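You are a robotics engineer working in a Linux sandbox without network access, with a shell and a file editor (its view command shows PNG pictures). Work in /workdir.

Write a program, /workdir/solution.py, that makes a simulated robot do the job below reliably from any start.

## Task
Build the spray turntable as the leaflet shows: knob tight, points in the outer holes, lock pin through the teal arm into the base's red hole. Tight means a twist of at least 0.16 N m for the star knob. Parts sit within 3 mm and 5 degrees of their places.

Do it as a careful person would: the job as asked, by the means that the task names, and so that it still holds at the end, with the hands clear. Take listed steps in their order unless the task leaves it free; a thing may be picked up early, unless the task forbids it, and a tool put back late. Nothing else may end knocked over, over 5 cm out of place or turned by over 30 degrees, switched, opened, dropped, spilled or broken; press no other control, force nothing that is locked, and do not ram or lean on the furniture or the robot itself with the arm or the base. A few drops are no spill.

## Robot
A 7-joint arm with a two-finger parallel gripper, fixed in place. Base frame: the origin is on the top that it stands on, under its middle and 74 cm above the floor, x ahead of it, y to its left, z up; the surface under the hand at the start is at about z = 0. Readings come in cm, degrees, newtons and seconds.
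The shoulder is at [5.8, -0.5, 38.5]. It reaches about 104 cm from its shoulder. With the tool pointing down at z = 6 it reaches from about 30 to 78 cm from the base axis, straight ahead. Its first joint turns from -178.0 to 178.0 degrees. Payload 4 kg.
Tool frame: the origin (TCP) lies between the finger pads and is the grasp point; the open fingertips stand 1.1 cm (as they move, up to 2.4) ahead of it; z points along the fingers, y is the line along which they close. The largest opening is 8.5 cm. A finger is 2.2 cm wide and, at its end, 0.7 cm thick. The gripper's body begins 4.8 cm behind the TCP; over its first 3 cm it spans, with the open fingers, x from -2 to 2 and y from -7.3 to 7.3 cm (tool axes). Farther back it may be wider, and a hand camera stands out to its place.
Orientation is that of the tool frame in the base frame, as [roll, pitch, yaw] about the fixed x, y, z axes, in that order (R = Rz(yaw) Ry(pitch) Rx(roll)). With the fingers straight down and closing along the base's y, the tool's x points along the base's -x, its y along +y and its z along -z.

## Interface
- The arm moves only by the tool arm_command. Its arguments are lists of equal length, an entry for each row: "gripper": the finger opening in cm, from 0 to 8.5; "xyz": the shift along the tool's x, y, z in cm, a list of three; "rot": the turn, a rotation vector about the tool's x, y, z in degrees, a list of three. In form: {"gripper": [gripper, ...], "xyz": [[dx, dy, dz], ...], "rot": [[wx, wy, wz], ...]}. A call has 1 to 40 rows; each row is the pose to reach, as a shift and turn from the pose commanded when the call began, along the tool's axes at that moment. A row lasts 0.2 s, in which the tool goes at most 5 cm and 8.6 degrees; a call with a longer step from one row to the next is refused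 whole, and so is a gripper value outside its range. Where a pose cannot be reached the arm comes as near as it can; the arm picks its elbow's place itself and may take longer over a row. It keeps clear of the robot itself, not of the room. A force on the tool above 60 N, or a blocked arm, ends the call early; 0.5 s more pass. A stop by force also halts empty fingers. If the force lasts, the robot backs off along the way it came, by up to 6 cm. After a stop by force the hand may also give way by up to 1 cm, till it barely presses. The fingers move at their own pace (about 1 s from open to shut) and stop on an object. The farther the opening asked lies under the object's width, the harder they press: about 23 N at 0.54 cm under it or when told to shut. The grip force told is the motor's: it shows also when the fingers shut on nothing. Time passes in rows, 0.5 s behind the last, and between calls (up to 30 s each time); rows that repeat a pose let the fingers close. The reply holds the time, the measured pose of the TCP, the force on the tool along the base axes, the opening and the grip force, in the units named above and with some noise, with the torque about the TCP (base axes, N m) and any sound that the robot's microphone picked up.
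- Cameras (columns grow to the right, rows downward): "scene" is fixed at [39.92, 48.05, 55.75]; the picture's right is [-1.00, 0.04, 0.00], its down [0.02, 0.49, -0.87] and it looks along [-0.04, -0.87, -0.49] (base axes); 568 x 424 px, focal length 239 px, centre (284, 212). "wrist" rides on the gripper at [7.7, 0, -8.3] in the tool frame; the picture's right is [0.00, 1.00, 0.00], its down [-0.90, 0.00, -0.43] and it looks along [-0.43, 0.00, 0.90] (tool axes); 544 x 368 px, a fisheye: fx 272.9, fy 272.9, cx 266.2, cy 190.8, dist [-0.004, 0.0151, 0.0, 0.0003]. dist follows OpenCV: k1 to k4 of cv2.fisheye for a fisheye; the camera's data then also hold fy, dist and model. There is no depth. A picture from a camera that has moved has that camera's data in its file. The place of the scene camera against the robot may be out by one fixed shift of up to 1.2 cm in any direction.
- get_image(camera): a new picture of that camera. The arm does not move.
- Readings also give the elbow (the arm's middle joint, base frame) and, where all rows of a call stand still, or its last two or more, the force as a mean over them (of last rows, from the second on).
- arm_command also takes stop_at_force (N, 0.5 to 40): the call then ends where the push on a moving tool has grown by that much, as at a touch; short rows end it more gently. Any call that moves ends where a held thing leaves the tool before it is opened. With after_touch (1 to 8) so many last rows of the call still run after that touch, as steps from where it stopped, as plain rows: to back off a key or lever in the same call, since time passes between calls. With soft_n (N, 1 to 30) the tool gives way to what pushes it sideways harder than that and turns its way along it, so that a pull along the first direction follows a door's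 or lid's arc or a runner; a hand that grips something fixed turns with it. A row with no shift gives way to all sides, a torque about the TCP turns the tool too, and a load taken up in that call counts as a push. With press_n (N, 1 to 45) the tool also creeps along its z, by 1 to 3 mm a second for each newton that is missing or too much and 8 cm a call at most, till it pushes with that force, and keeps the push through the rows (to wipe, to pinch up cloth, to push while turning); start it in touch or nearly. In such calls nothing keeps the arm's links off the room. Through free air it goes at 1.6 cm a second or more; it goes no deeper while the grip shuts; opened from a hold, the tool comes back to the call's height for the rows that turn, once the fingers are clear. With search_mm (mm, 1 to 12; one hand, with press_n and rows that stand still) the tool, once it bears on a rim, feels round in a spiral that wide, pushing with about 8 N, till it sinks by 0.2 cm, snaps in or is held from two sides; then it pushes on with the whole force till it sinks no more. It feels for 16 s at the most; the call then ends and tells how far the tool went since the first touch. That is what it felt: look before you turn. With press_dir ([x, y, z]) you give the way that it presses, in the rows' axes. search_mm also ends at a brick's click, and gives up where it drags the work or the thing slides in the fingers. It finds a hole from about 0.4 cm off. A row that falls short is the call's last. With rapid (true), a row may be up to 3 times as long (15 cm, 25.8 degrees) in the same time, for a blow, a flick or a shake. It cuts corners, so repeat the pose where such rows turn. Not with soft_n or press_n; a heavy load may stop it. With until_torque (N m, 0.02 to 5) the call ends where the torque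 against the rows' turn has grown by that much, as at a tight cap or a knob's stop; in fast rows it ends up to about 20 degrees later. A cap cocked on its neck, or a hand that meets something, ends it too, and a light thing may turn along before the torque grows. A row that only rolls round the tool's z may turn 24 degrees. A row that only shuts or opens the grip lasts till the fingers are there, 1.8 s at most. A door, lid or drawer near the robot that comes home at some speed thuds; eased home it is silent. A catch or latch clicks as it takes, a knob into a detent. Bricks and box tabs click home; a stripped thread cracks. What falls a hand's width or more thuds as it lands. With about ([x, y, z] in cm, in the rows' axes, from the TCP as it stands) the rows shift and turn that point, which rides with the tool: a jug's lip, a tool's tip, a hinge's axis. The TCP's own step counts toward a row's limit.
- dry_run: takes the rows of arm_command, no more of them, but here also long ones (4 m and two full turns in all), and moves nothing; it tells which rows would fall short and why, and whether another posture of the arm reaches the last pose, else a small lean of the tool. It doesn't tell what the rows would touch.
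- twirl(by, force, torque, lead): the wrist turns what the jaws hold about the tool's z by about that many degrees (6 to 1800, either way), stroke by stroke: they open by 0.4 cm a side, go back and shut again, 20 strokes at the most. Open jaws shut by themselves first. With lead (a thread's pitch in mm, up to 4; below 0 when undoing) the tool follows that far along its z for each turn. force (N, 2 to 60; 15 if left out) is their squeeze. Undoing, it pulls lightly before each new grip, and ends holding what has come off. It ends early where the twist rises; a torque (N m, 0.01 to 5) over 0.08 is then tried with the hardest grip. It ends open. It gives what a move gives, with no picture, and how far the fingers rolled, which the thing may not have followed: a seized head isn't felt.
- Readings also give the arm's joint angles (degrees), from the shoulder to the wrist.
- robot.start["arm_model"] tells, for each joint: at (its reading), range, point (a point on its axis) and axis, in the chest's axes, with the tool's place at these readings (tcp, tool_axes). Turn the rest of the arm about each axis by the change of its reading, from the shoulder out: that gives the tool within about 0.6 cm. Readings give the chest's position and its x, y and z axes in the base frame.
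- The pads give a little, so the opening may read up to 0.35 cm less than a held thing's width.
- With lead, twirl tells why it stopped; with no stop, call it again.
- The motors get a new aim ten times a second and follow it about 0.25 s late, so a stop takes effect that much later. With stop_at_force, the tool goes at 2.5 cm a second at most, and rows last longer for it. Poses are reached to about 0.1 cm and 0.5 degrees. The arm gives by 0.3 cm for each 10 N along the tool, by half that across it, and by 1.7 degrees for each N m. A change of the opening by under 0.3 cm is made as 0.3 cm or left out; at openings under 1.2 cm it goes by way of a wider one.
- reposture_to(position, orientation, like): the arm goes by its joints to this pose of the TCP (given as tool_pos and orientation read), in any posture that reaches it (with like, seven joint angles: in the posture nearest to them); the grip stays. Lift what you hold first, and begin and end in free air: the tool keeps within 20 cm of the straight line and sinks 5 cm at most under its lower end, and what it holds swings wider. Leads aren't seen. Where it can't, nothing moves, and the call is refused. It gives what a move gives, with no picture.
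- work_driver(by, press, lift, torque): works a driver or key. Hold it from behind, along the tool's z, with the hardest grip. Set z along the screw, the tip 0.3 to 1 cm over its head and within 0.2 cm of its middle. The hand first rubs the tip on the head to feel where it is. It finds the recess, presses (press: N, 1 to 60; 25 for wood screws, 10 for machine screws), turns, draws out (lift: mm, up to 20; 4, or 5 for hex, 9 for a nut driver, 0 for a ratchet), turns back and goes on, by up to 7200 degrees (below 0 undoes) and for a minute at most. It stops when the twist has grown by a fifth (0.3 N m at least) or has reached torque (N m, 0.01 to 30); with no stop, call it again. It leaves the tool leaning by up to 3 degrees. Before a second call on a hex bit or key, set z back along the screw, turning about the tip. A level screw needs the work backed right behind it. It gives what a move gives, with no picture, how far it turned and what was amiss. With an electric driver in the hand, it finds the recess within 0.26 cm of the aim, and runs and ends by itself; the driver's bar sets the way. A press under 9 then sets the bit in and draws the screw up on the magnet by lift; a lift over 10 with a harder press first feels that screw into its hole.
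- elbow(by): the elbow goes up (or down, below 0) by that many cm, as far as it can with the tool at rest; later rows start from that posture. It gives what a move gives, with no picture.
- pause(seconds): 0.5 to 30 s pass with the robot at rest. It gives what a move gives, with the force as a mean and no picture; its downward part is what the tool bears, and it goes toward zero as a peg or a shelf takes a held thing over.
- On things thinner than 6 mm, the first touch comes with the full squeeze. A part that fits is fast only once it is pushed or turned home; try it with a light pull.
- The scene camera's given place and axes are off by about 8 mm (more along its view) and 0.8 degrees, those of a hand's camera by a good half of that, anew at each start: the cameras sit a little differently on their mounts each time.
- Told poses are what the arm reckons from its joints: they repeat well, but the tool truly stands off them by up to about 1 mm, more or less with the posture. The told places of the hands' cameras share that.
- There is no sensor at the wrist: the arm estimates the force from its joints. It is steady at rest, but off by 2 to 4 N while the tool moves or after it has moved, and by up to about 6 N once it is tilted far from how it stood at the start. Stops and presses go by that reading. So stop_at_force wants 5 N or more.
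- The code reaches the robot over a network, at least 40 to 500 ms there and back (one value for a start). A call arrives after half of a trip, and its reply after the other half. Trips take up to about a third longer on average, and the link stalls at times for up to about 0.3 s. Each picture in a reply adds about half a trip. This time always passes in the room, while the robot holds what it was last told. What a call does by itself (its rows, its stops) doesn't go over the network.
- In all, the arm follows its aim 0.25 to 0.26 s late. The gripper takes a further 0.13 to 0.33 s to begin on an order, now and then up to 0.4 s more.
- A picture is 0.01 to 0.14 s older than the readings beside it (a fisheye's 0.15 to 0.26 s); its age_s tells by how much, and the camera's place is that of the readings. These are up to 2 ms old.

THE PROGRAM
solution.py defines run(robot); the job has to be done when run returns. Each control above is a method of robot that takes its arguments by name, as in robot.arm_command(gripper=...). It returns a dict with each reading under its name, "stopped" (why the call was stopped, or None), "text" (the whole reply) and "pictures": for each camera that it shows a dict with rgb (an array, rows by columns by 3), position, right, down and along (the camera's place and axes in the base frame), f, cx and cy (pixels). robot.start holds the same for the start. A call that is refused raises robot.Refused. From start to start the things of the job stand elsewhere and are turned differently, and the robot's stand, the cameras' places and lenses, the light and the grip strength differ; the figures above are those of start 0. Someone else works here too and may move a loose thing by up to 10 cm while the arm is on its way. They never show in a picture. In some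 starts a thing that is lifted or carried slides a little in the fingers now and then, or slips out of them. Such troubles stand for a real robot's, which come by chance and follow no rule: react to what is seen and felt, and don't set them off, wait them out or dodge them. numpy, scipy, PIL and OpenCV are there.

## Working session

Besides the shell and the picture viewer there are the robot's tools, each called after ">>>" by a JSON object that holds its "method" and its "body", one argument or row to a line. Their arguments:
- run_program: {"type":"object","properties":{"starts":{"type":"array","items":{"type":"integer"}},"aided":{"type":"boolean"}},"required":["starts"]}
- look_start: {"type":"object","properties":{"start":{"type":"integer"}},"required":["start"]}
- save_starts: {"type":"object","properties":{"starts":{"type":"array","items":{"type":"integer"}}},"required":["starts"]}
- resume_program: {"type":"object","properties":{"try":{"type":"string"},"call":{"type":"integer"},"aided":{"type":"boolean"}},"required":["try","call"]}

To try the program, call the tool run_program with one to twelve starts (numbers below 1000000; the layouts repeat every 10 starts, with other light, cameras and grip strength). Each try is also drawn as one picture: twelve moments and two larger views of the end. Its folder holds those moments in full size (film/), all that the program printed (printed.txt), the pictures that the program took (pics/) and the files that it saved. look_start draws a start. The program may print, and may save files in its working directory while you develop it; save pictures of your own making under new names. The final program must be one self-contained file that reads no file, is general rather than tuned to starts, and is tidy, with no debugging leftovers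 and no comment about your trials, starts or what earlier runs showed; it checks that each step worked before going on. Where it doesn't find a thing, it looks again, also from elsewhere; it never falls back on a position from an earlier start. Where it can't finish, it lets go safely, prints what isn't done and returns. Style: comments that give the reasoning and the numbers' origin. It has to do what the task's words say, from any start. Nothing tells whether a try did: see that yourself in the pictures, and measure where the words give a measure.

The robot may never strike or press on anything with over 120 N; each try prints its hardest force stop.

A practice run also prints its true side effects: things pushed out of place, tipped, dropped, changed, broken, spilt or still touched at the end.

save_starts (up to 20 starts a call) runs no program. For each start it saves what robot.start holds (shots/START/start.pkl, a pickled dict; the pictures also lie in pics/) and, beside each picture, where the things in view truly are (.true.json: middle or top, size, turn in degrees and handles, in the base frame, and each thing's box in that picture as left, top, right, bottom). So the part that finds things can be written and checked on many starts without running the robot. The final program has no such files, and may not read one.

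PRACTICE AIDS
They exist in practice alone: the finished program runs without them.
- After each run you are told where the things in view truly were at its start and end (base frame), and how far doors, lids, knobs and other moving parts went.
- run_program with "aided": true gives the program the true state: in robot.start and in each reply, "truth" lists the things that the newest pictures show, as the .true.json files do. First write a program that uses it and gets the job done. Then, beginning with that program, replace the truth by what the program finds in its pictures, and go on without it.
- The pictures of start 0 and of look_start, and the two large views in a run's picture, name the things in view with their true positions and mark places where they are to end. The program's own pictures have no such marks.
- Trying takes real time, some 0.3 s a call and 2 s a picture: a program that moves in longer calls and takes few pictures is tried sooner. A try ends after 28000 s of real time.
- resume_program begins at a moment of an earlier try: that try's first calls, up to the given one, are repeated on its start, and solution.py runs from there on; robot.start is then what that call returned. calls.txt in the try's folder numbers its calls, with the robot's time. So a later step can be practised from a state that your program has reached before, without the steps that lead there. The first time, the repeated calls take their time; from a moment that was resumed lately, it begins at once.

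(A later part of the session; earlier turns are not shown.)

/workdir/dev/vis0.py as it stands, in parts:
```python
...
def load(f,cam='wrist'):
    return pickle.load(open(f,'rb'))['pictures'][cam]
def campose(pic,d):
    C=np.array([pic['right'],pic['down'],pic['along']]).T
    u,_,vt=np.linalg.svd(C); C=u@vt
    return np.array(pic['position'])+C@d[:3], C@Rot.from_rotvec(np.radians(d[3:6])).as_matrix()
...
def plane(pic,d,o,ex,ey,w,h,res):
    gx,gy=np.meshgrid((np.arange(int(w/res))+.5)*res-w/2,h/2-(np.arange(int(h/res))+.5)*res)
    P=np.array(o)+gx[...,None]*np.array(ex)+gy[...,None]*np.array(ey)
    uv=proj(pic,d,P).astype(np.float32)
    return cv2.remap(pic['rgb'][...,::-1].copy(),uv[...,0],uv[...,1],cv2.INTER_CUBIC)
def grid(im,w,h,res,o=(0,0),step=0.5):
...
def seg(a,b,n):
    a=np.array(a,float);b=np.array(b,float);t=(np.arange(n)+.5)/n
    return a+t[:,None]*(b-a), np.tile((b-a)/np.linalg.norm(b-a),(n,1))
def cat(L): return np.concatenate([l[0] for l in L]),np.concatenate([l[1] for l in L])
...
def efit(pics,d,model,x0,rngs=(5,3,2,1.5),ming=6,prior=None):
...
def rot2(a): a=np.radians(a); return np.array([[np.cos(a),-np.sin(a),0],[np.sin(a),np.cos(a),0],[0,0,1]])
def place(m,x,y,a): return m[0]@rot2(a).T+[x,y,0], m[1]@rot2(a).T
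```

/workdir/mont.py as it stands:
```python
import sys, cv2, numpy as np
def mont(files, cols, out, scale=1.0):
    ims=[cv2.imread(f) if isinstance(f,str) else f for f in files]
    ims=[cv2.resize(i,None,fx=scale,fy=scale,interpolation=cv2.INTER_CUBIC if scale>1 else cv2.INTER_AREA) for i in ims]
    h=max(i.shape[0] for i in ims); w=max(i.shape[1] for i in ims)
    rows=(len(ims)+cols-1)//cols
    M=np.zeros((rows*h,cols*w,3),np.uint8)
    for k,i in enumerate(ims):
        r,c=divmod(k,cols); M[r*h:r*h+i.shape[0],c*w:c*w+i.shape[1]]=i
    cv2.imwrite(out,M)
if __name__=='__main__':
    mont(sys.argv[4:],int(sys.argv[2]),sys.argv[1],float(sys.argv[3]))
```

View /workdir/v/a.png

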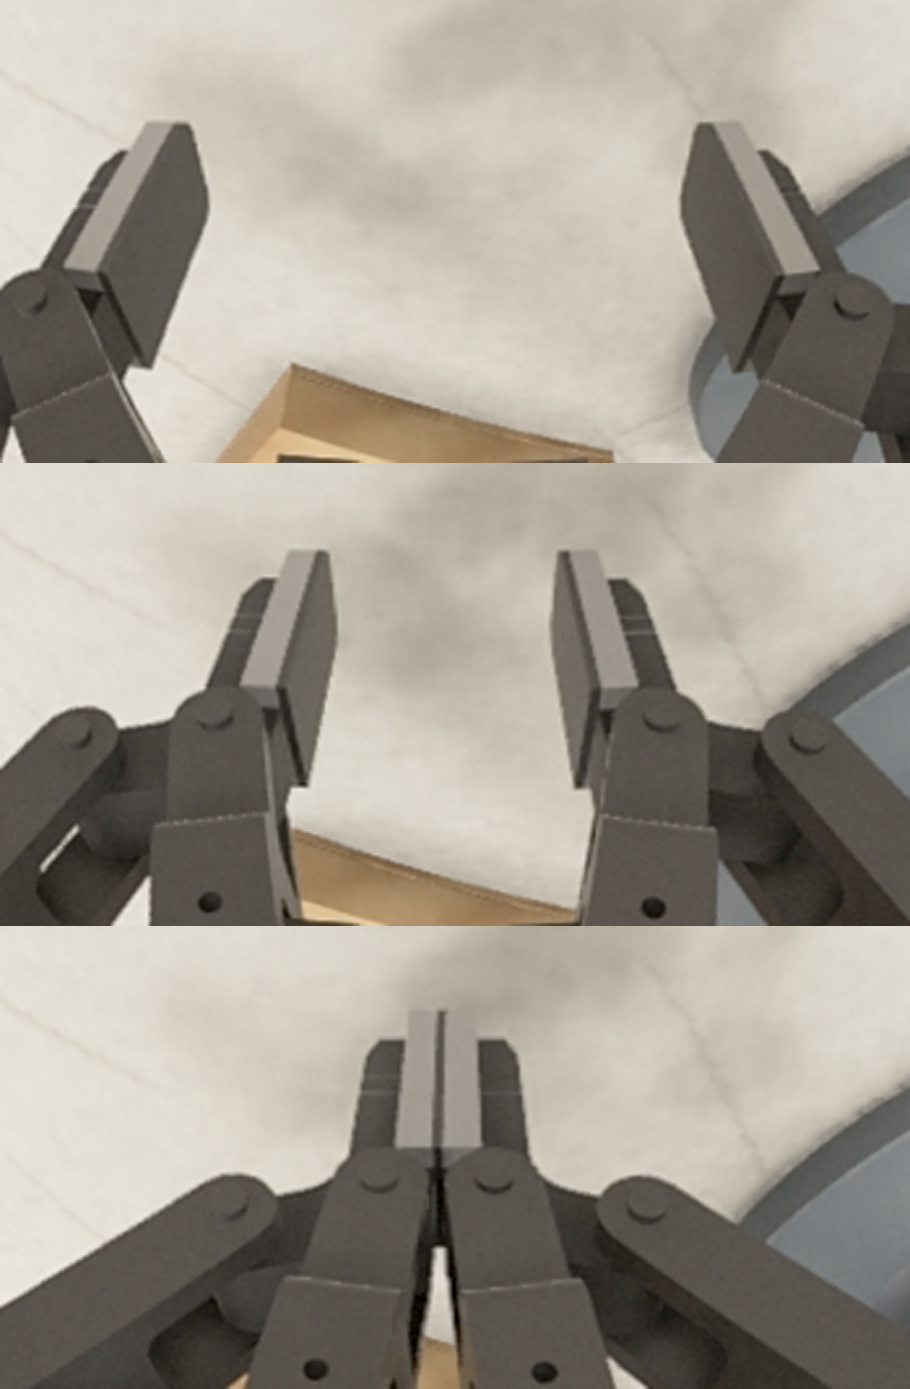

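```bash
cd /workdir; cat > t7.py <<'EOF'
exec(open('dev/vis0.py').read())
from mont import mont
CAM_R = np.array([[0,1,0],[-0.9027,0,-0.4303],[-0.4303,0,0.9027]]).T
def toolpic(p):
    q=dict(p); q['position']=np.array([7.68,0,-8.25]); q['right'],q['down'],q['along']=CAM_R.T; return q
R='runs/005_start0/'
d=np.array([0.289,0.017,0.079,-0.543,0.107,0.129])
pics=[toolpic(load(R+f'f{g}.pkl')) for g in ('8.5','5.5','4','2.4')]
O=[8.52,5.53,4.04,2.44]; T=[1.12,2.01,2.26,2.4]
def pad(o,t,x):
    L=[]
    for s in (1,-1):
        y=s*(o/2+x[0])+x[5]; a=1.1+x[1]; b=-1.1+x[2]; yo=y+s*x[3]; t0=t-x[4]
        L+=[seg([a,y+s*.15,t],[a,yo-s*.1,t],5),seg([a-.3,y,t],[b+.3,y,t],10),seg([b,y,t-.4],[b,y,t0+.4],14),seg([a,yo,t-.2],[a,yo,t0+.3],14),seg([a,y+s*.25,t0],[a,yo-s*.1,t0],4)]
    return cat(L)
for k in range(4):
    print(efit(pics[k:k+1],d,lambda x,_:pad(O[k],x[6],x),[0,0,0,.75,3.75,0,T[k]],rngs=(4,2,1.5)))
x=efit(pics,d,lambda x,k:pad(O[k],x[6+k],x),[0,0,0,.75,3.75,0]+T,rngs=(4,2,1.5)); print(x)
x=efit(pics,lambda x:x[:6],lambda x,k:pad(O[k],T[k],[0,0,0,x[6],x[7],0]),list(d)+[.75,3.75],rngs=(4,2,1.5)); print(x)
R='runs/004_start0/'
pics=[load(R+f'blk{k}.pkl') for k in range(3)]
def side(p,c,w=4,h=7,res=0.012,z=5):
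    cc,_=campose(p,d); v=np.array([c[0]-cc[0],c[1]-cc[1],0]); v/=np.linalg.norm(v); ex=np.cross(v,[0,0,1])
    return grid(plane(p,d,[c[0],c[1],z],ex,[0,0,1],w,h,res),w,h,res,(0,z))
pb=[load(R+f'brd{k}.pkl') for k in range(4)]
def top(p,c,z,yaw): return grid(plane(p,d,[c[0],c[1],z],rot2(yaw)[:,0],rot2(yaw)[:,1],5.6,7,.012),5.6,7,.012)
mont([side(pics[2],[40,5.2]),side(pics[2],[44.8,2.4]),side(pics[2],[35.2,8.0],z=5.5),side(pics[2],[38.2,13.1],w=5.6),top(pb[2],[72.3,-17.1],1.6,170),top(pb[3],[72.3,-17.1],1.6,170),top(pb[3],[80.2,-18.6],1.6,170),top(pics[0],[38.2,13.1],4.9,150)],4,'v/a.png')
print('board',efit(pb,d,lambda x,k:place(cat([seg([s*x[3],-6,x[5]],[s*x[3],6,x[5]],20) for s in (1,-1)]+[seg([-7,s*x[4],x[5]],[7,s*x[4],x[5]],20) for s in (1,-1)]),*x[:3]),[75.6,-21.4,170,8,7,.6],rngs=(4,2,1.5)))
EOF
python3 t7.py
```

```text
(array([-3.056,  4.662,  6.265,  0.201,  1.041,  0.211, -5.557]), np.float64(0.0788193316092873), 83)
(array([-1.754,  4.046,  5.536,  0.289,  1.285,  0.187, -4.444]), np.float64(0.10427031844389928), 93)
(array([-1.744,  5.607,  7.535,  0.102,  0.481,  0.251, -6.756]), np.float64(0.1119352831209095), 89)
(array([-0.879,  4.619,  6.271,  0.207,  0.991,  0.211, -5.192]), np.float64(0.11464178288317668), 94)
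(array([-0.015, -0.206,  0.037,  0.742,  3.499,  0.012,  1.048,  1.971,  2.239,  2.37 ]), np.float64(0.1759768651567712), 374)
(array([ 0.246,  0.045,  0.053, -0.355,  0.225,  0.051,  0.652,  3.745]), np.float64(0.12559564055600758), 335)
board (array([ 75.611, -21.402, 169.478,   7.967,   6.992,   0.71 ]), np.float64(0.18637675441837137), 308)
```

View /workdir/v/a.png

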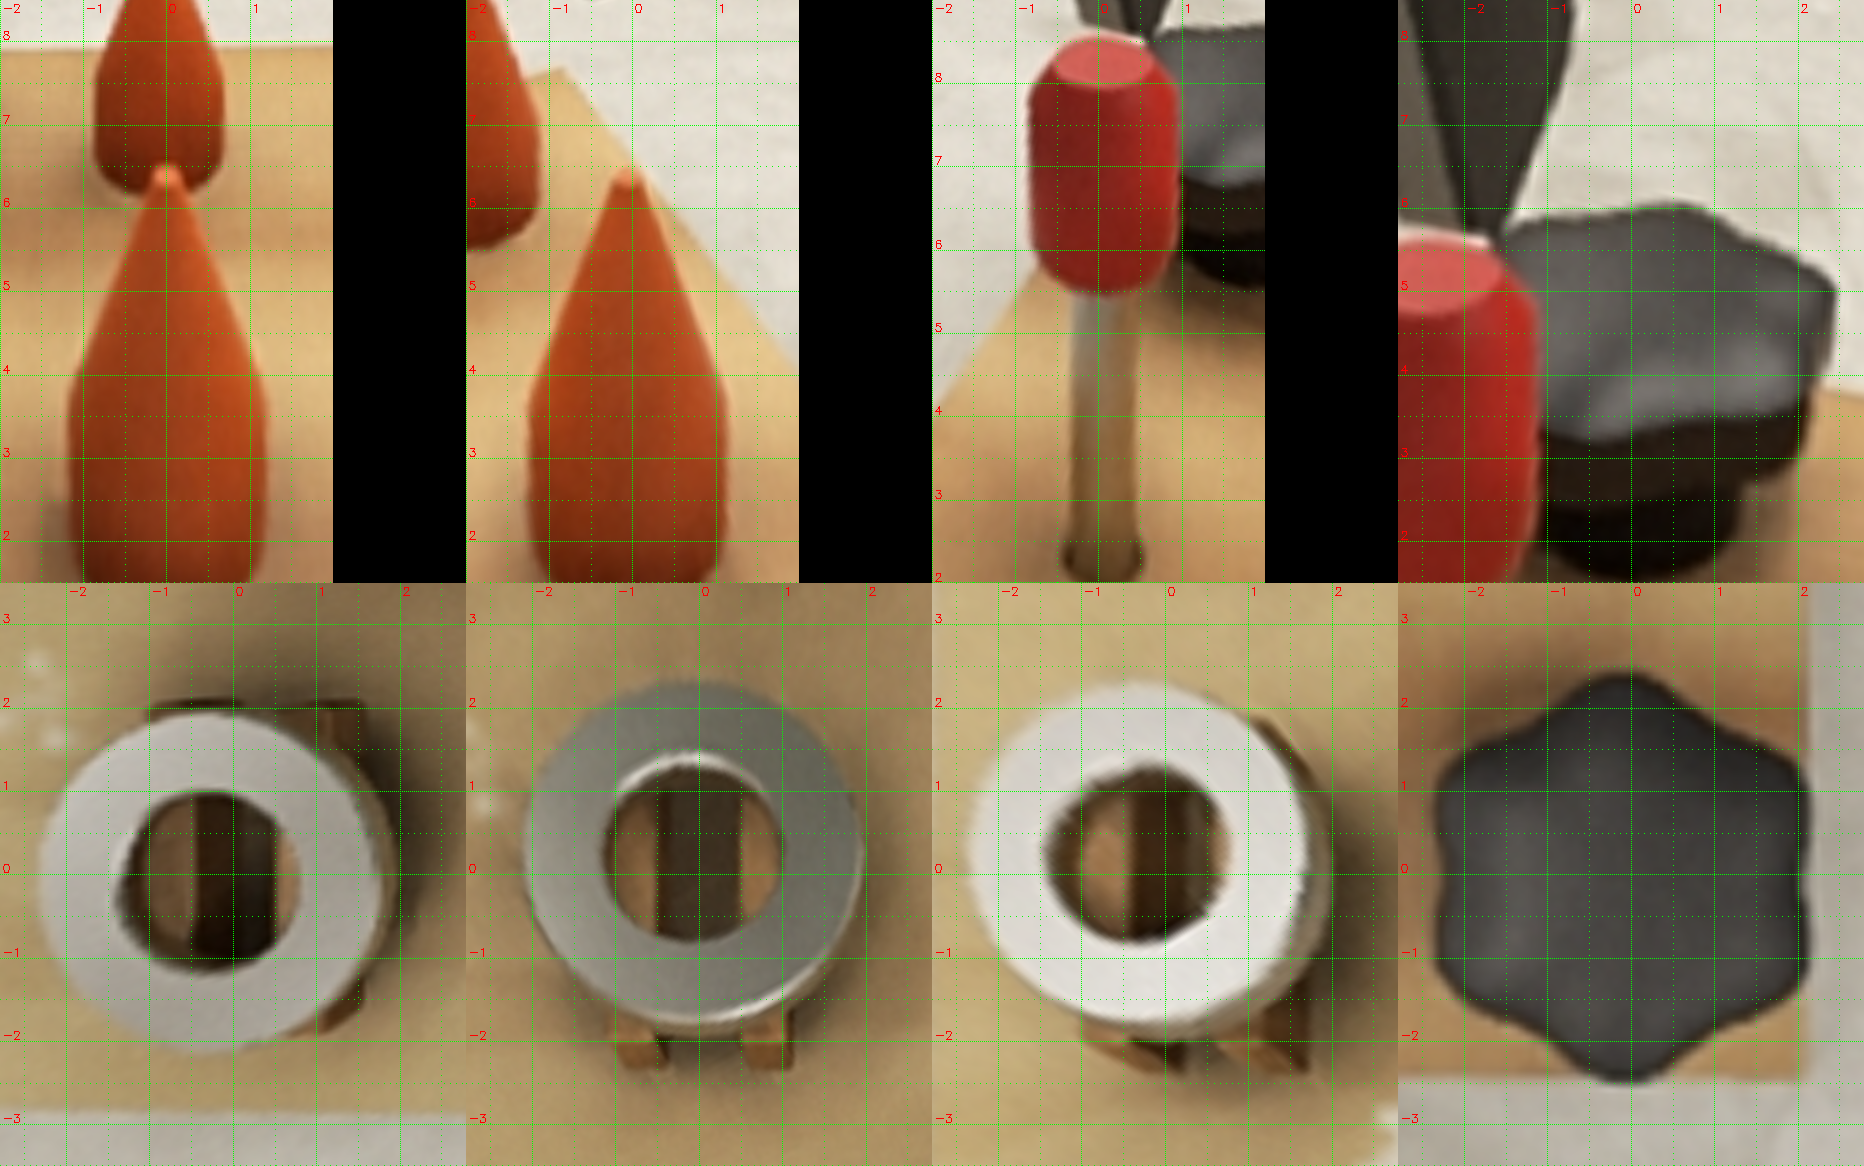

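```bash
cd /workdir; cat > dev/m1.py <<'EOF'
import numpy as np, cv2, pickle, time
from scipy.spatial.transform import Rotation as Rot
np.set_printoptions(precision=2,suppress=True,linewidth=160)
UP=np.array([0,0,1.])
def wrap(a): return (a+180)%360-180
def unit(a): return np.array([np.cos(np.radians(a)),np.sin(np.radians(a)),0])
def frame(h,t=0):
    s,c=np.sin(np.radians(t)),np.cos(np.radians(t)); x=unit(h)*c+UP*s; z=unit(h)*s-UP*c
    return np.c_[x,np.cross(z,x),z]
def tip(o): return float(np.interp(o,[0,2.4,4,5.5,7,8.5],[2.42,2.4,2.26,2.01,1.64,1.12]))
SH=np.array([6,0,38.5])
def bearing(p): return np.degrees(np.arctan2(p[1],p[0]-6))
def reach(p,R): return np.linalg.norm(p-30.95*R[:,2]-SH)
class Arm:
    def __init__(s, robot):
        s.r = robot; s.last = robot.start; s.grip = 8.5; s.n=0; s.T={}
        for t in robot.start['truth']: s.T.setdefault(t['name'],[]).append(t)
    @property
    def p(s): return np.array(s.last['tool_pos'], float)
    @property
    def R(s): return Rot.from_euler('xyz',s.last['orientation'],degrees=True).as_matrix()
    def hl(s):
        R=s.R; h=np.degrees(np.arctan2(R[0,1],-R[1,1])); return h, np.degrees(np.arctan2(R[2,0],-R[2,2]))
    def rows(s,poses,tag='',**kw):
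        for i in range(0,len(poses),40):
            P=poses[i:i+40]; p,R=s.p,s.R
            s.last=s.r.arm_command(gripper=[s.grip]*len(P),xyz=[(R.T@(a-p)).tolist() for a,b in P],rot=[Rot.from_matrix(R.T@b).as_rotvec(degrees=True).tolist() for a,b in P],**kw)
            if s.last['stopped']: break
        s.log(tag,s.p-poses[-1][0]); return s.last
    def log(s,tag,err=''):
        r=s.last; extra=[l for l in r['text'].split('\n') if not l.startswith(('time_s','tool_pos','orient','contact_f','moment','opening','finger_f','joint','elbow','chest'))]
        print(f"{r['time_s']:.0f} {tag} p{s.p} e{err} F{r['contact_force']} M{r['moment']} o{r['opening']} f{r['finger_force']} j{np.round(r['joint angles']).astype(int)}",extra or '')
    def go(s,p,h=None,t=None,grip=None,step=3.5,tag='go',**kw):
        if grip is not None: s.grip=grip
        h0,t0=s.hl(); p0=s.p; p=np.array(p,float); h=h0 if h is None else h; t=t0 if t is None else t
        h0=bearing(p0)+wrap(h0-bearing(p0)); h=bearing(p)+wrap(h-bearing(p))
        if abs(wrap(h-h0))<20: h=h0+wrap(h-h0)
        n=int(max(1,np.ceil(np.linalg.norm(p-p0)/step),np.ceil(np.hypot(h-h0,t-t0)/7.5)))
        return s.rows([(p0+(p-p0)*k/n,frame(h0+(h-h0)*k/n,t0+(t-t0)*k/n)) for k in range(1,n+1)],tag,**kw)
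    def jaws(s,g):
        s.grip=g; s.last=s.r.arm_command(gripper=[g],xyz=[[0,0,0]],rot=[[0,0,0]]); s.log('jaws')
    def pic(s,name,cam='wrist'):
        r=s.r.get_image(camera=cam); r['state']={k:v for k,v in s.last.items() if k not in('pictures','truth')}
        s.n+=1; pickle.dump(r,open(f'{s.n:03d}_{name}.pkl','wb')); s.truth=r['truth']; return r
    def true(s,name,near=None):
        L=[t for t in s.truth if t['name']==name]
        if near is not None: L.sort(key=lambda t:np.linalg.norm(np.array(t['centre'])[:2]-near[:2]))
        return L[0] if L else None
EOF
cat > dev/e4.py <<'EOF'
def run(robot):
    a=Arm(robot); T=a.T
    B=np.array(T['turntable base'][0]['centre']); B[2]=0; byaw=T['turntable base'][0]['yaw']; pb=bearing(B)
    a.last=robot.reposture_to(position=(B+UP*33).tolist(),orientation=Rot.from_matrix(frame(pb)).as_euler('xyz',degrees=True).tolist(),like=[pb,25,0,90,0,65,0]); a.log('rep')
    a.pic('survey')
    def show(name,near):
        t=a.true(name,near)
        if t: print('   true',name,t['centre'],t['yaw'],t['tilt'],'in tool',a.R.T@(np.array(t['centre'])-a.p))
        return np.array(t['centre']) if t else None
    def pick(name,G,h,t,g,op):
        R=frame(h,t); p=G-R@g
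        a.go([*a.p[:2],max(a.p[2],13)]); a.go([p[0],p[1],13],h,t,grip=op); a.go(p+UP*5,h,t); a.pic(name+'_look'); show(name,G)
        a.go(p,h,t,stop_at_force=12,tag='down'); a.jaws(0); a.pic(name+'_grip'); show(name,G)
        a.go(p+UP*2.5,tag='lift'); 
    def put(name,G,h,t,g,entry,op,centre_off):
        R=frame(h,t); p=G-R@g
        a.go([*a.p[:2],max(p[2]+entry+1,13.5)]); a.go([p[0],p[1],max(p[2]+entry+1,13.5)],h,t); a.go(p+UP*entry,h,t); a.pic(name+'_over'); show(name,G)
        a.go(p,h,t,step=0.5,stop_at_force=7,tag='insert'); 
        if a.p[2]>p[2]+0.25:
            a.last=robot.arm_command(gripper=[0]*5,xyz=[[0,0,0]]*5,rot=[[0,0,0]]*5,press_n=8,search_mm=3,press_dir=(a.R.T@-UP).tolist()); a.log('search')
            if a.p[2]>p[2]+0.1: a.go([*a.p[:2],p[2]],step=0.5,stop_at_force=7,tag='insert2')
        a.pic(name+'_in'); show(name,G)
        if op: a.jaws(op); a.go(a.p+UP*6); a.pic(name+'_done'); show(name,G)
    def ring(name,k,zb,th,w,depth):
        o=T[name][k]; G=np.array(o['centre']); ph=bearing(G); best=None
        for off in (0,14,-14,27,-27):
            for hh in (o['yaw']+90+off,o['yaw']-90+off):
                for t in np.arange(0,35,2.):
                    if reach(G+UP*7,frame(hh,t))<71.5 and abs(wrap(hh-ph))<130:
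                        c=t+abs(off)*.1+abs(wrap(hh-ph))*.02
                        if best is None or c<best[0]: best=(c,hh,t)
                        break
        _,h,t=best; print('ring',name,h,t); gx=-0.4*min(1,t/15); s,c=np.sin(np.radians(t)),np.cos(np.radians(t))
        gz=tip(w)-(depth+th/2-(1.1+gx)*s)/c; g=np.array([gx,0,gz])
        pick(name,G,h,t,g,w+1.2)
        zz=zb+th/2+depth+0.08
        put(name,B+UP*zz,pb+(100 if t>10 else 0)*np.sign(wrap(h-ph)),t,g,8.6-zz,w+0.8,0)
    def bar(name,yaw,out):
        o=T[name][0]; C=np.array(o['centre']); best=None
        for hh in (o['yaw'],o['yaw']+180):
            for t in np.arange(-30,31,2.):
                G=C-unit(hh)*4
                if 27<reach(G+UP*2,frame(hh,t))<71 and 27<reach(G+UP*11,frame(hh,t))<71 and abs(wrap(hh-bearing(G)))<135:
                    c=abs(t)+abs(wrap(hh-bearing(G)))*.02
                    if best is None or c<best[0]: best=(c,hh,t,G)
        _,h,t,G=best; print('bar',h,t); s,c=np.sin(np.radians(t)),np.cos(np.radians(t))
        g=np.array([0,0,tip(4)-(0.7-1.1*abs(s))/c])
        pick(name,G,h,t,g,5.4)
        a.go(a.p+out)
        hh=min((yaw,yaw+180),key=lambda v:abs(wrap(v-pb)))
        put(name,B-unit(hh)*4+UP*5.3,hh,t,g,4.2,5.2,0)
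    ring('bearing race',1,3.2,.4,4,.6); ring('roller cage',0,3.6,.5,3.9,.6); ring('bearing race',0,4.1,.4,4,.6)
    bar('lower cross arm',byaw,np.zeros(3)); bar('upper cross arm',byaw+90,unit(-48)*7)
    ring('nylon washer',0,6.3,.4,4.4,.12)
    o=T['star knob'][0]; G=np.array(o['centre']); G[2]=4.6
    h=min([o['yaw']+90+60*k for k in (1,2,4,5)],key=lambda v:abs(wrap(v-bearing(G)))); g=np.array([0,0,tip(4.4)-0.8])
    pick('star knob',G,h,0,g,5.6)
    a.go([*a.p[:2],14]); p=B+UP*(10.3+g[2]); a.go([p[0],p[1],14],pb,0); a.go(p+UP*.5,pb,0); a.pic('knob_over'); show('star knob',B)
    a.go(p-UP*1,step=.3,stop_at_force=6,tag='touch'); a.pic('knob_touch'); show('star knob',B)
    for k in range(4):
        t0=time.time(); a.last=robot.twirl(by=1800,force=15,torque=0.25,lead=1.25); a.log('twirl %.0f'%(time.time()-t0)); a.pic('knob_tw'); show('star knob',B); show('lower cross arm',B); show('turntable base',B)
        if a.last['stopped'] or 'torque' in a.last['text'] or 'twist' in a.last['text']: break
    a.grip=a.last['opening']; a.go(a.p+UP*6); a.pic('knob_done')
EOF
cat dev/m1.py dev/e4.py > solution.py
```

```text
(no output)
```

>>> {"method": "run_program", "body": {
  "starts": [0],
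  "aided": true
}}

```text
start 0: the program crashed; ended at 113 s after 71 calls; force stops 0; side effects: none; picture: runs/006_start0/film.png
truly, at the start (base frame, cm): turntable base middle [51.9, -11.7, 4.1], turned -46.0 degrees; bearing race middle [80.2, -18.6, 1.8], turned 170.0 degrees; roller cage middle [78.9, -25.7, 1.9], turned 170.0 degrees; bearing race middle [72.3, -17.1, 1.8], turned 170.0 degrees; lower cross arm middle [63.8, -45.0, 0.9], turned 131.0 degrees; upper cross arm middle [22.6, 0.9, 0.9], turned 132.0 degrees; nylon washer middle [71.0, -24.2, 1.8], turned 170.0 degrees; lock pin middle [35.2, 8.0, 4.4], turned 150.0 degrees; painting point middle [47.8, 7.6, 3.7], turned 150.0 degrees; painting point middle [44.8, 2.4, 3.7], turned 150.0 degrees; painting point middle [43.0, 10.4, 3.7], turned 150.0 degrees; painting point middle [40.0, 5.2, 3.7], turned 150.0 degrees; star knob middle [38.2, 13.1, 3.8], turned 150.0 degrees; leaflet middle [26.7, -35.9, 13.3], turned 123.0 degrees
truly, at the end (base frame, cm): turntable base middle [51.9, -11.7, 4.1], turned -46.0 degrees; lower cross arm middle [51.9, -11.7, 5.4], turned 134.0 degrees; upper cross arm middle [22.6, 0.9, 0.9], turned 132.0 degrees; nylon washer middle [71.0, -24.2, 1.8], turned 170.0 degrees; lock pin middle [35.2, 8.0, 4.4], turned 150.0 degrees; painting point middle [47.8, 7.6, 3.7], turned 150.0 degrees; painting point middle [44.8, 2.4, 3.7], turned 150.0 degrees; painting point middle [43.0, 10.4, 3.7], turned 150.0 degrees; painting point middle [40.0, 5.2, 3.7], turned 150.0 degrees; star knob middle [38.2, 13.1, 3.8], turned 150.0 degrees; point block middle [41.5, 7.8, 1.2], turned 150.0 degrees; bearing board middle [75.6, -21.4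, 0.8], turned 170.0 degrees; leaflet middle [26.7, -35.9, 13.3], turned 123.0 degrees
    2.44] e[-0.01 -0.02 -0.02] F[-1.5, -0.2, -1.5] M[0.18, -0.14, 0.15] o5.4 f0.1 j[-36  78   6  38  -6  64  -9] 
96 jaws p[ 61.15 -42.01   2.47] e F[-0.6, -0.2, -0.5] M[0.17, -0.01, 0.02] o4.0 f22.7 j[-36  78   6  39  -6  64 -10] ['mean force: [-0.93, -0.07, -0.43]']
   true lower cross arm [63.7, -45.0, 0.9] 131.0 0 in tool [3.93 0.01 1.58]
98 lift p[ 61.02 -41.87   4.73] e[-0.16  0.11 -0.23] F[0.4, 1.0, -4.6] M[0.08, 0.07, 0.11] o4.0 f23.2 j[-36  76   6  39  -6  66 -10] 
99 go p[ 61.15 -41.99   4.96] e[ 0.13 -0.12  0.23] F[0.6, 1.5, -3.3] M[-0.08, 0.07, -0.01] o4.0 f22.7 j[-36  75   6  40  -6  65 -10] ['mean force: [0.5, 1.43, -3.3]']
100 go p[ 61.12 -41.95  13.48] e[-0.03  0.04 -0.02] F[-0.8, 0.3, -3.3] M[0.05, -0.11, 0.04] o4.0 f22.9 j[-36  69   6  39  -6  73 -10] 
104 go p[48.97 -8.92 13.58] e[-0.15 -0.1   0.08] F[-0.5, -0.9, -2.3] M[0.34, -0.07, 0.13] o4.0 f23.1 j[ -8  40   5 108  -7  33 -27] 
105 go p[49.23 -8.79 11.05] e[ 0.11  0.03 -0.01] F[-0.5, -0.2, -1.5] M[0.19, 0.05, 0.08] o4.0 f22.5 j[ -8  43   5 108  -7  29 -28] 
   true lower cross arm [52.0, -11.6, 9.5] 134.0 0 in tool [ 3.94 -0.04  1.57]
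108 insert p[49.16 -8.83  6.98] e[ 0.04 -0.01  0.12] F[0.8, 0.1, 0.2] M[-0.05, 0.03, 0.19] o4.0 f23.0 j[ -9  48   5 108  -8  24 -27] ["stopped in row 9: the force on the tool changed by as much as was asked; the commanded pose now lies on the row's line, as far along as the tool got"]
   true lower cross arm [51.9, -11.7, 5.4] 134.0 0 in tool [3.97 0.01 1.58]
111 jaws p[49.16 -8.82  6.98] e F[0.7, 0.5, -0.1] M[-0.07, 0.03, 0.2] o5.24 f0.0 j[ -9  48   5 108  -8  24 -27] ['mean force: [0.67, 0.45, -0.05]']
112 go p[49.05 -8.85 13.01] e[-0.11 -0.03  0.03] F[1.4, -0.6, -0.7] M[0.18, 0.19, 0.09] o5.24 f0.0 j[ -8  40   6 108  -7  32 -28] 
   true lower cross arm [51.9, -11.7, 5.4] 134.0 0 in tool [ 4.03 -0.09  7.61]
Traceback (most recent call last):
  File "solution.py", line 101, in run
    bar('lower cross arm',byaw,np.zeros(3)); bar('upper cross arm',byaw+90,unit(-48)*7)
                                             ~~~^^^^^^^^^^^^^^^^^^^^^^^^^^^^^^^^^^^^^^^
  File "solution.py", line 94, in bar
    _,h,t,G=best; print('bar',h,t); s,c=np.sin(np.radians(t)),np.cos(np.radians(t))
    ^^^^^^^
TypeError: cannot unpack non-iterable NoneType object
```

```bash
cd /workdir; grep -v " go p" $(ls -d runs/* | tail -1)/printed.txt | cut -c1-420
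```

```text
8 rep p[ 51.89 -11.66  32.97] e F[0.7, -0.8, 0.4] M[0.22, 0.14, 0.05] o8.52 f0.1 j[-14  26   1  87   0  67   0] 
ring bearing race 260.0 0.0
   true bearing race [72.3, -17.1, 1.8] 170.0 0 in tool [-0.04  0.04  6.55]
17 down p[ 72.31 -17.     3.19] e[ 0.01  0.1  -0.07] F[0.0, -0.5, -0.1] M[0.11, -0.05, 0.07] o5.24 f0.0 j[ -9  76  19  43 -21  63 -77] 
19 jaws p[ 72.31 -17.01   3.23] e F[0.0, -0.5, -0.1] M[0.1, -0.04, 0.07] o3.96 f23.0 j[ -9  76  19  43 -21  63 -77] ['mean force: [-0.04, -0.45, -0.11]']
   true bearing race [72.3, -17.1, 1.8] 170.0 0 in tool [ 0.09 -0.01  1.43]
21 lift p[ 72.37 -17.13   5.76] e[ 0.07 -0.03  0.  ] F[1.0, 0.0, -0.5] M[0.0, 0.15, -0.02] o3.96 f22.7 j[ -9  74  19  43 -20  65 -77] 
   true bearing race [51.9, -11.7, 8.5] -105.0 0 in tool [ 0.12 -0.02  1.41]
31 insert p[ 51.85 -11.68   5.6 ] e[-0.05  0.02  0.06] F[-3.4, -1.5, -0.5] M[0.28, 0.03, 0.15] o3.96 f22.8 j[-15  52  -1 101   2  28  -2] 
   true bearing race [52.0, -11.7, 4.1] -105.0 1 in tool [ 0.16 -0.02  1.5 ]
33 jaws p[ 51.96 -11.7    5.6 ] e F[-0.4, -1.1, -1.9] M[0.19, -0.04, 0.11] o4.88 f0.0 j[-15  52  -1 101   2  28  -2] ['mean force: [-1.33, -1.32, -1.51]']
   true bearing race [51.9, -11.7, 3.4] -104.0 0 in tool [ 0.05 -0.02  8.17]
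ring roller cage 287.0 22.0
   true roller cage [78.9, -25.7, 1.9] 170.0 0 in tool [-2.24 -0.06  6.11]
44 down p[ 78.85 -25.52   3.63] e[ 0.02 -0.05  0.06] F[-0.6, 1.3, -0.6] M[-0.26, -0.1, 0.01] o5.16 f0.1 j[ -6  83  27  29  -8  59 -62] 
46 jaws p[ 78.83 -25.53   3.63] e F[-0.6, 1.2, -0.3] M[-0.23, -0.06, 0.01] o3.87 f23.0 j[ -6  83  27  30  -8  59 -62] ['mean force: [-0.66, 1.2, -0.35]']
   true roller cage [78.9, -25.7, 1.9] 170.0 0 in tool [-0.47 -0.01  1.68]
47 lift p[ 78.79 -25.51   6.01] e[-0.04 -0.04 -0.06] F[-0.5, 0.1, -0.9] M[-0.05, -0.11, -0.07] o3.87 f22.7 j[ -6  81  27  31  -8  60 -61] 
   true roller cage [51.9, -11.6, 8.4] 128.0 1 in tool [-0.51  0.08  1.66]
56 insert p[ 51.98 -11.52   6.24] e[-0.02 -0.04  0.04] F[-0.6, -3.1, 1.3] M[0.06, -0.11, 0.09] o3.87 f22.9 j[ 21  61  37  95 -18  40 -98] 
   true roller cage [51.9, -11.7, 4.5] 129.0 1 in tool [-0.46 -0.    1.69]
58 jaws p[ 52.   -11.44   6.2 ] e F[-1.1, 0.3, 0.6] M[0.2, -0.19, 0.13] o4.8 f0.1 j[ 21  61  36  95 -18  40 -98] ['mean force: [-0.97, -0.75, 0.8]']
   true roller cage [51.9, -11.7, 3.9] 132.0 0 in tool [-2.86  0.01  7.91]
ring bearing race 287.0 22.0
   true bearing race [80.2, -18.6, 1.8] 170.0 0 in tool [-2.27  0.02  6.27]
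68 down p[ 80.13 -18.33   3.5 ] e[ 0.01  0.02 -0.01] F[-0.1, -0.7, -0.5] M[0.13, -0.01, -0.07] o5.16 f0.0 j[  0  83  28  30  -9  60 -67] 
71 jaws p[ 80.15 -18.33   3.6 ] e F[-0.1, -0.6, -0.4] M[0.13, 0.0, -0.07] o4.0 f22.3 j[  0  83  28  30  -9  60 -67] ['mean force: [-0.1, -0.59, -0.38]']
   true bearing race [80.2, -18.6, 1.8] 170.0 0 in tool [-0.42  0.05  1.77]
72 lift p[ 80.08 -18.4    5.94] e[-0.04 -0.05 -0.07] F[-0.1, 0.0, -1.5] M[0.07, -0.1, -0.02] o4.0 f22.0 j[  0  81  28  30  -8  62 -66] 
   true bearing race [51.9, -11.7, 8.5] 128.0 1 in tool [-0.39  0.08  1.74]
81 insert p[ 52.03 -11.47   6.7 ] e[ 0.02 -0.01  0.01] F[-1.4, -0.2, -0.3] M[0.1, -0.24, 0.07] o4.0 f22.5 j[ 20  60  36  94 -17  42 -99] 
   true bearing race [51.9, -11.7, 4.9] 128.0 1 in tool [-0.43  0.02  1.77]
83 jaws p[ 52.02 -11.47   6.73] e F[-1.4, -0.3, 0.0] M[0.1, -0.26, 0.08] o4.88 f0.1 j[ 20  60  36  94 -17  42 -99] ['mean force: [-1.44, -0.23, -0.1]']
   true bearing race [51.9, -11.7, 4.3] 128.0 0 in tool [-2.89 -0.    7.97]
bar 311.0 0.0
   true lower cross arm [63.8, -45.0, 0.9] 131.0 0 in tool [4.04 0.03 6.58]
94 down p[ 61.17 -42.     2.44] e[-0.01 -0.02 -0.02] F[-1.5, -0.2, -1.5] M[0.18, -0.14, 0.15] o5.4 f0.1 j[-36  78   6  38  -6  64  -9] 
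96 jaws p[ 61.15 -42.01   2.47] e F[-0.6, -0.2, -0.5] M[0.17, -0.01, 0.02] o4.0 f22.7 j[-36  78   6  39  -6  64 -10] ['mean force: [-0.93, -0.07, -0.43]']
   true lower cross arm [63.7, -45.0, 0.9] 131.0 0 in tool [3.93 0.01 1.58]
98 lift p[ 61.02 -41.87   4.73] e[-0.16  0.11 -0.23] F[0.4, 1.0, -4.6] M[0.08, 0.07, 0.11] o4.0 f23.2 j[-36  76   6  39  -6  66 -10] 
   true lower cross arm [52.0, -11.6, 9.5] 134.0 0 in tool [ 3.94 -0.04  1.57]
108 insert p[49.16 -8.83  6.98] e[ 0.04 -0.01  0.12] F[0.8, 0.1, 0.2] M[-0.05, 0.03, 0.19] o4.0 f23.0 j[ -9  48   5 108  -8  24 -27] ["stopped in row 9: the force on the tool changed by as much as was asked; the commanded pose now lies on the row's line, as far along as the tool got"]
   true lower cross arm [51.9, -11.7, 5.4] 134.0 0 in tool [3.97 0.01 1.58]
111 jaws p[49.16 -8.82  6.98] e F[0.7, 0.5, -0.1] M[-0.07, 0.03, 0.2] o5.24 f0.0 j[ -9  48   5 108  -8  24 -27] ['mean force: [0.67, 0.45, -0.05]']
   true lower cross arm [51.9, -11.7, 5.4] 134.0 0 in tool [ 4.03 -0.09  7.61]
Traceback (most recent call last):
  File "solution.py", line 101, in run
    bar('lower cross arm',byaw,np.zeros(3)); bar('upper cross arm',byaw+90,unit(-48)*7)
                                             ~~~^^^^^^^^^^^^^^^^^^^^^^^^^^^^^^^^^^^^^^^
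  File "solution.py", line 94, in bar
    _,h,t,G=best; print('bar',h,t); s,c=np.sin(np.radians(t)),np.cos(np.radians(t))
    ^^^^^^^
TypeError: cannot unpack non-iterable NoneType object
```

```bash
cd /workdir; tail -4 runs/006_start0/calls.txt; python3 - <<'EOF'
import json
s=open('dev/e4.py').read()
T={}
for t in json.load(open('shots/0/pics/000_scene.true.json'))['things']: T.setdefault(t['name'],[]).append({k:t[k] for k in('centre','yaw')})
s=s.replace("a=Arm(robot); T=a.T","a=Arm(robot); a.grip=5.2; a.n=100; T=%r"%T)
s='\n'.join(l for l in s.split('\n') if 'reposture' not in l and "ring('bearing race',1" not in l and "pic('survey')" not in l)
s=s.replace("bar('lower cross arm',byaw,np.zeros(3)); ","").replace("bearing(G)))<135","bearing(G)))<145").replace("27<reach","26<reach")
s+='''
    o=T['lock pin'][0]; G=np.array(o['centre']); G[2]=7.1; g=np.array([0,0,tip(1.8)-1.0]); hb=o['yaw']+180
    pick('lock pin',G,hb,0,g,3.2); a.go(a.p+UP*2)
    put('lock pin',B+unit(byaw)*5.5+UP*7.4,byaw,0,g,6.2,2.8,0)
    for k,o in enumerate(T['painting point']):
        G=np.array(o['centre']); G[2]=3.0; g=np.array([0,0,tip(2.4)-0.45])
        pick('painting point',G,hb,0,g,3.6); a.go([*a.p[:2],14])
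        H=B+unit(byaw+90*k)*15
        put('painting point',H+UP*6.9,bearing(H),0,g,2.0,3.4,0)
    a.go(B+UP*25,pb,20); a.pic('end')
'''
open('dev/e5.py','w').write(s)
EOF
cat dev/m1.py dev/e5.py > solution.py
```

```text
68 108.8 s get_image
69 110.6 s arm_command
70 111.9 s arm_command
71 112.3 s get_image
```

>>> {"method": "resume_program", "body": {
  "try": "006_start0",
  "call": 70,
  "aided": true
}}

```text
start 0: the program ran to its end; ended at 545 s after 155 calls; force stops 0; side effects: none; picture: runs/007_start0/film.png
truly, at the start (base frame, cm): turntable base middle [51.9, -11.7, 4.1], turned -46.0 degrees; bearing race middle [80.2, -18.6, 1.8], turned 170.0 degrees; roller cage middle [78.9, -25.7, 1.9], turned 170.0 degrees; bearing race middle [72.3, -17.1, 1.8], turned 170.0 degrees; lower cross arm middle [63.8, -45.0, 0.9], turned 131.0 degrees; upper cross arm middle [22.6, 0.9, 0.9], turned 132.0 degrees; nylon washer middle [71.0, -24.2, 1.8], turned 170.0 degrees; lock pin middle [35.2, 8.0, 4.4], turned 150.0 degrees; painting point middle [47.8, 7.6, 3.7], turned 150.0 degrees; painting point middle [44.8, 2.4, 3.7], turned 150.0 degrees; painting point middle [43.0, 10.4, 3.7], turned 150.0 degrees; painting point middle [40.0, 5.2, 3.7], turned 150.0 degrees; star knob middle [38.2, 13.1, 3.8], turned 150.0 degrees; leaflet middle [26.7, -35.9, 13.3], turned 123.0 degrees
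truly, at the end (base frame, cm): turntable base middle [51.9, -11.7, 4.1], turned -46.0 degrees; lower cross arm middle [52.0, -11.7, 5.4], turned 145.0 degrees; upper cross arm middle [51.9, -11.7, 5.4], turned 55.0 degrees; nylon washer middle [51.9, -11.7, 6.5], turned -96.0 degrees; lock pin middle [50.7, -22.2, 1.5], turned 33.0 degrees; painting point middle [73.9, -30.3, 1.2], turned -122.0 degrees; painting point middle [69.4, 5.4, 1.1], turned -81.0 degrees; painting point middle [42.7, 3.3, 3.5], turned 164.0 degrees; painting point middle [34.5, -19.1, 1.1], turned -59.0 degrees; star knob middle [51.9, -11.7, 8.2], turned 140.0 degrees; point block middle [41.5, 7.8, 1.2], turned 150.0 degrees; bearing board middle [75.6, -21.4, 0.8], turned 170.0 degrees; leaflet middle [26.7, -35.9, 13.3], turned 123.0 degrees
.01  5.18  9.98] e[ 0.01 -0.02  0.03] F[0.4, -1.6, -1.3] M[0.25, 0.08, 0.03] o3.68 f0.1 j[ 12  39   5 126 -12  16 -26] 
   true painting point [40.0, 5.2, 3.7] 150.0 0 in tool [ 0.   -0.05  6.28]
517 down p[39.99  5.27  4.95] e[-0.01  0.07  0.  ] F[0.9, -1.3, -0.9] M[0.3, 0.08, 0.06] o3.68 f0.0 j[ 10  47   2 127 -13   6 -26] 
518 jaws p[39.98  5.27  4.98] e F[1.0, -1.4, -0.7] M[0.29, 0.06, 0.04] o2.41 f23.2 j[ 10  47   2 127 -13   6 -26] ['mean force: [0.92, -1.35, -0.7]']
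   true painting point [40.0, 5.2, 3.7] 150.0 0 in tool [0.05 0.05 1.28]
520 lift p[40.03  5.2   7.44] e[ 0.03  0.   -0.01] F[0.2, -1.2, -1.0] M[0.33, -0.01, -0.09] o2.41 f22.8 j[ 11  43   3 127 -13  10 -26] 
521 go p[40.    5.18 14.02] e[-0.03 -0.02  0.02] F[0.8, -1.6, -1.8] M[0.28, 0.02, 0.05] o2.41 f23.2 j[ 15  32   9 126 -11  23 -28] 
522 go p[40.05  5.22 13.44] e[ 0.05  0.04 -0.06] F[-0.2, -0.3, -1.1] M[0.12, -0.04, 0.07] o2.41 f22.8 j[ 14  33   8 126 -12  22 -27] 
525 go p[ 41.   -22.2   13.62] e[-0.11 -0.08  0.12] F[1.1, -0.6, -2.1] M[0.1, 0.24, 0.0] o2.41 f22.5 j[-30  38   4 112  -5  30   5] 
526 go p[ 41.13 -21.99  10.78] e[ 0.02  0.13 -0.07] F[1.1, 0.5, -1.0] M[-0.09, 0.15, 0.08] o2.41 f22.7 j[-29  41   4 113  -6  26   5] 
   true painting point [41.2, -22.0, 9.5] 148.0 0 in tool [ 0.06 -0.03  1.28]
529 insert p[ 41.25 -22.24   9.41] e[ 0.14 -0.12  0.56] F[1.0, 1.2, 1.4] M[-0.06, 0.06, 0.13] o2.41 f22.5 j[-30  43   4 113  -6  24   6] ["stopped in row 4: the force on the tool changed by as much as was asked; the commanded pose now lies on the row's line, as far along as the tool got"]
539 search p[ 40.8  -22.58   7.88] e F[0.5, 0.4, 1.9] M[-0.13, 0.07, 0.07] o2.41 f22.5 j[-31  45   3 114  -6  20   7] ['mean force: [-0.16, 0.92, 5.03]', 'the tool went since the first touch: [-0.43, -0.36, -1.45]', 'stopped in row 5: it sank and bears again, or is held from two sides; the commanded pose is now the measured one']
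   true painting point [40.9, -22.6, 6.6] 148.0 1 in tool [ 0.08 -0.03  1.28]
541 jaws p[ 40.82 -22.6    7.82] e F[0.0, -0.2, -0.2] M[-0.03, 0.01, 0.11] o3.35 f0.1 j[-31  45   3 114  -6  20   7] ['mean force: [0.14, -0.15, 0.63]']
542 go p[ 40.79 -22.54  13.83] e[-0.03  0.06  0.01] F[1.1, 0.0, -1.6] M[0.08, 0.16, 0.02] o3.35 f0.0 j[-30  37   4 113  -5  29   6] 
   true painting point [34.5, -19.1, 1.1] -59.0 111 in tool [-7.31  0.42 12.64]
545 go p[ 51.91 -11.74  24.98] e[ 0.01 -0.04 -0.02] F[0.4, 0.6, -1.9] M[-0.08, -0.1, -0.05] o3.35 f0.1 j[-13  22   1 116  -1  22   2]
```

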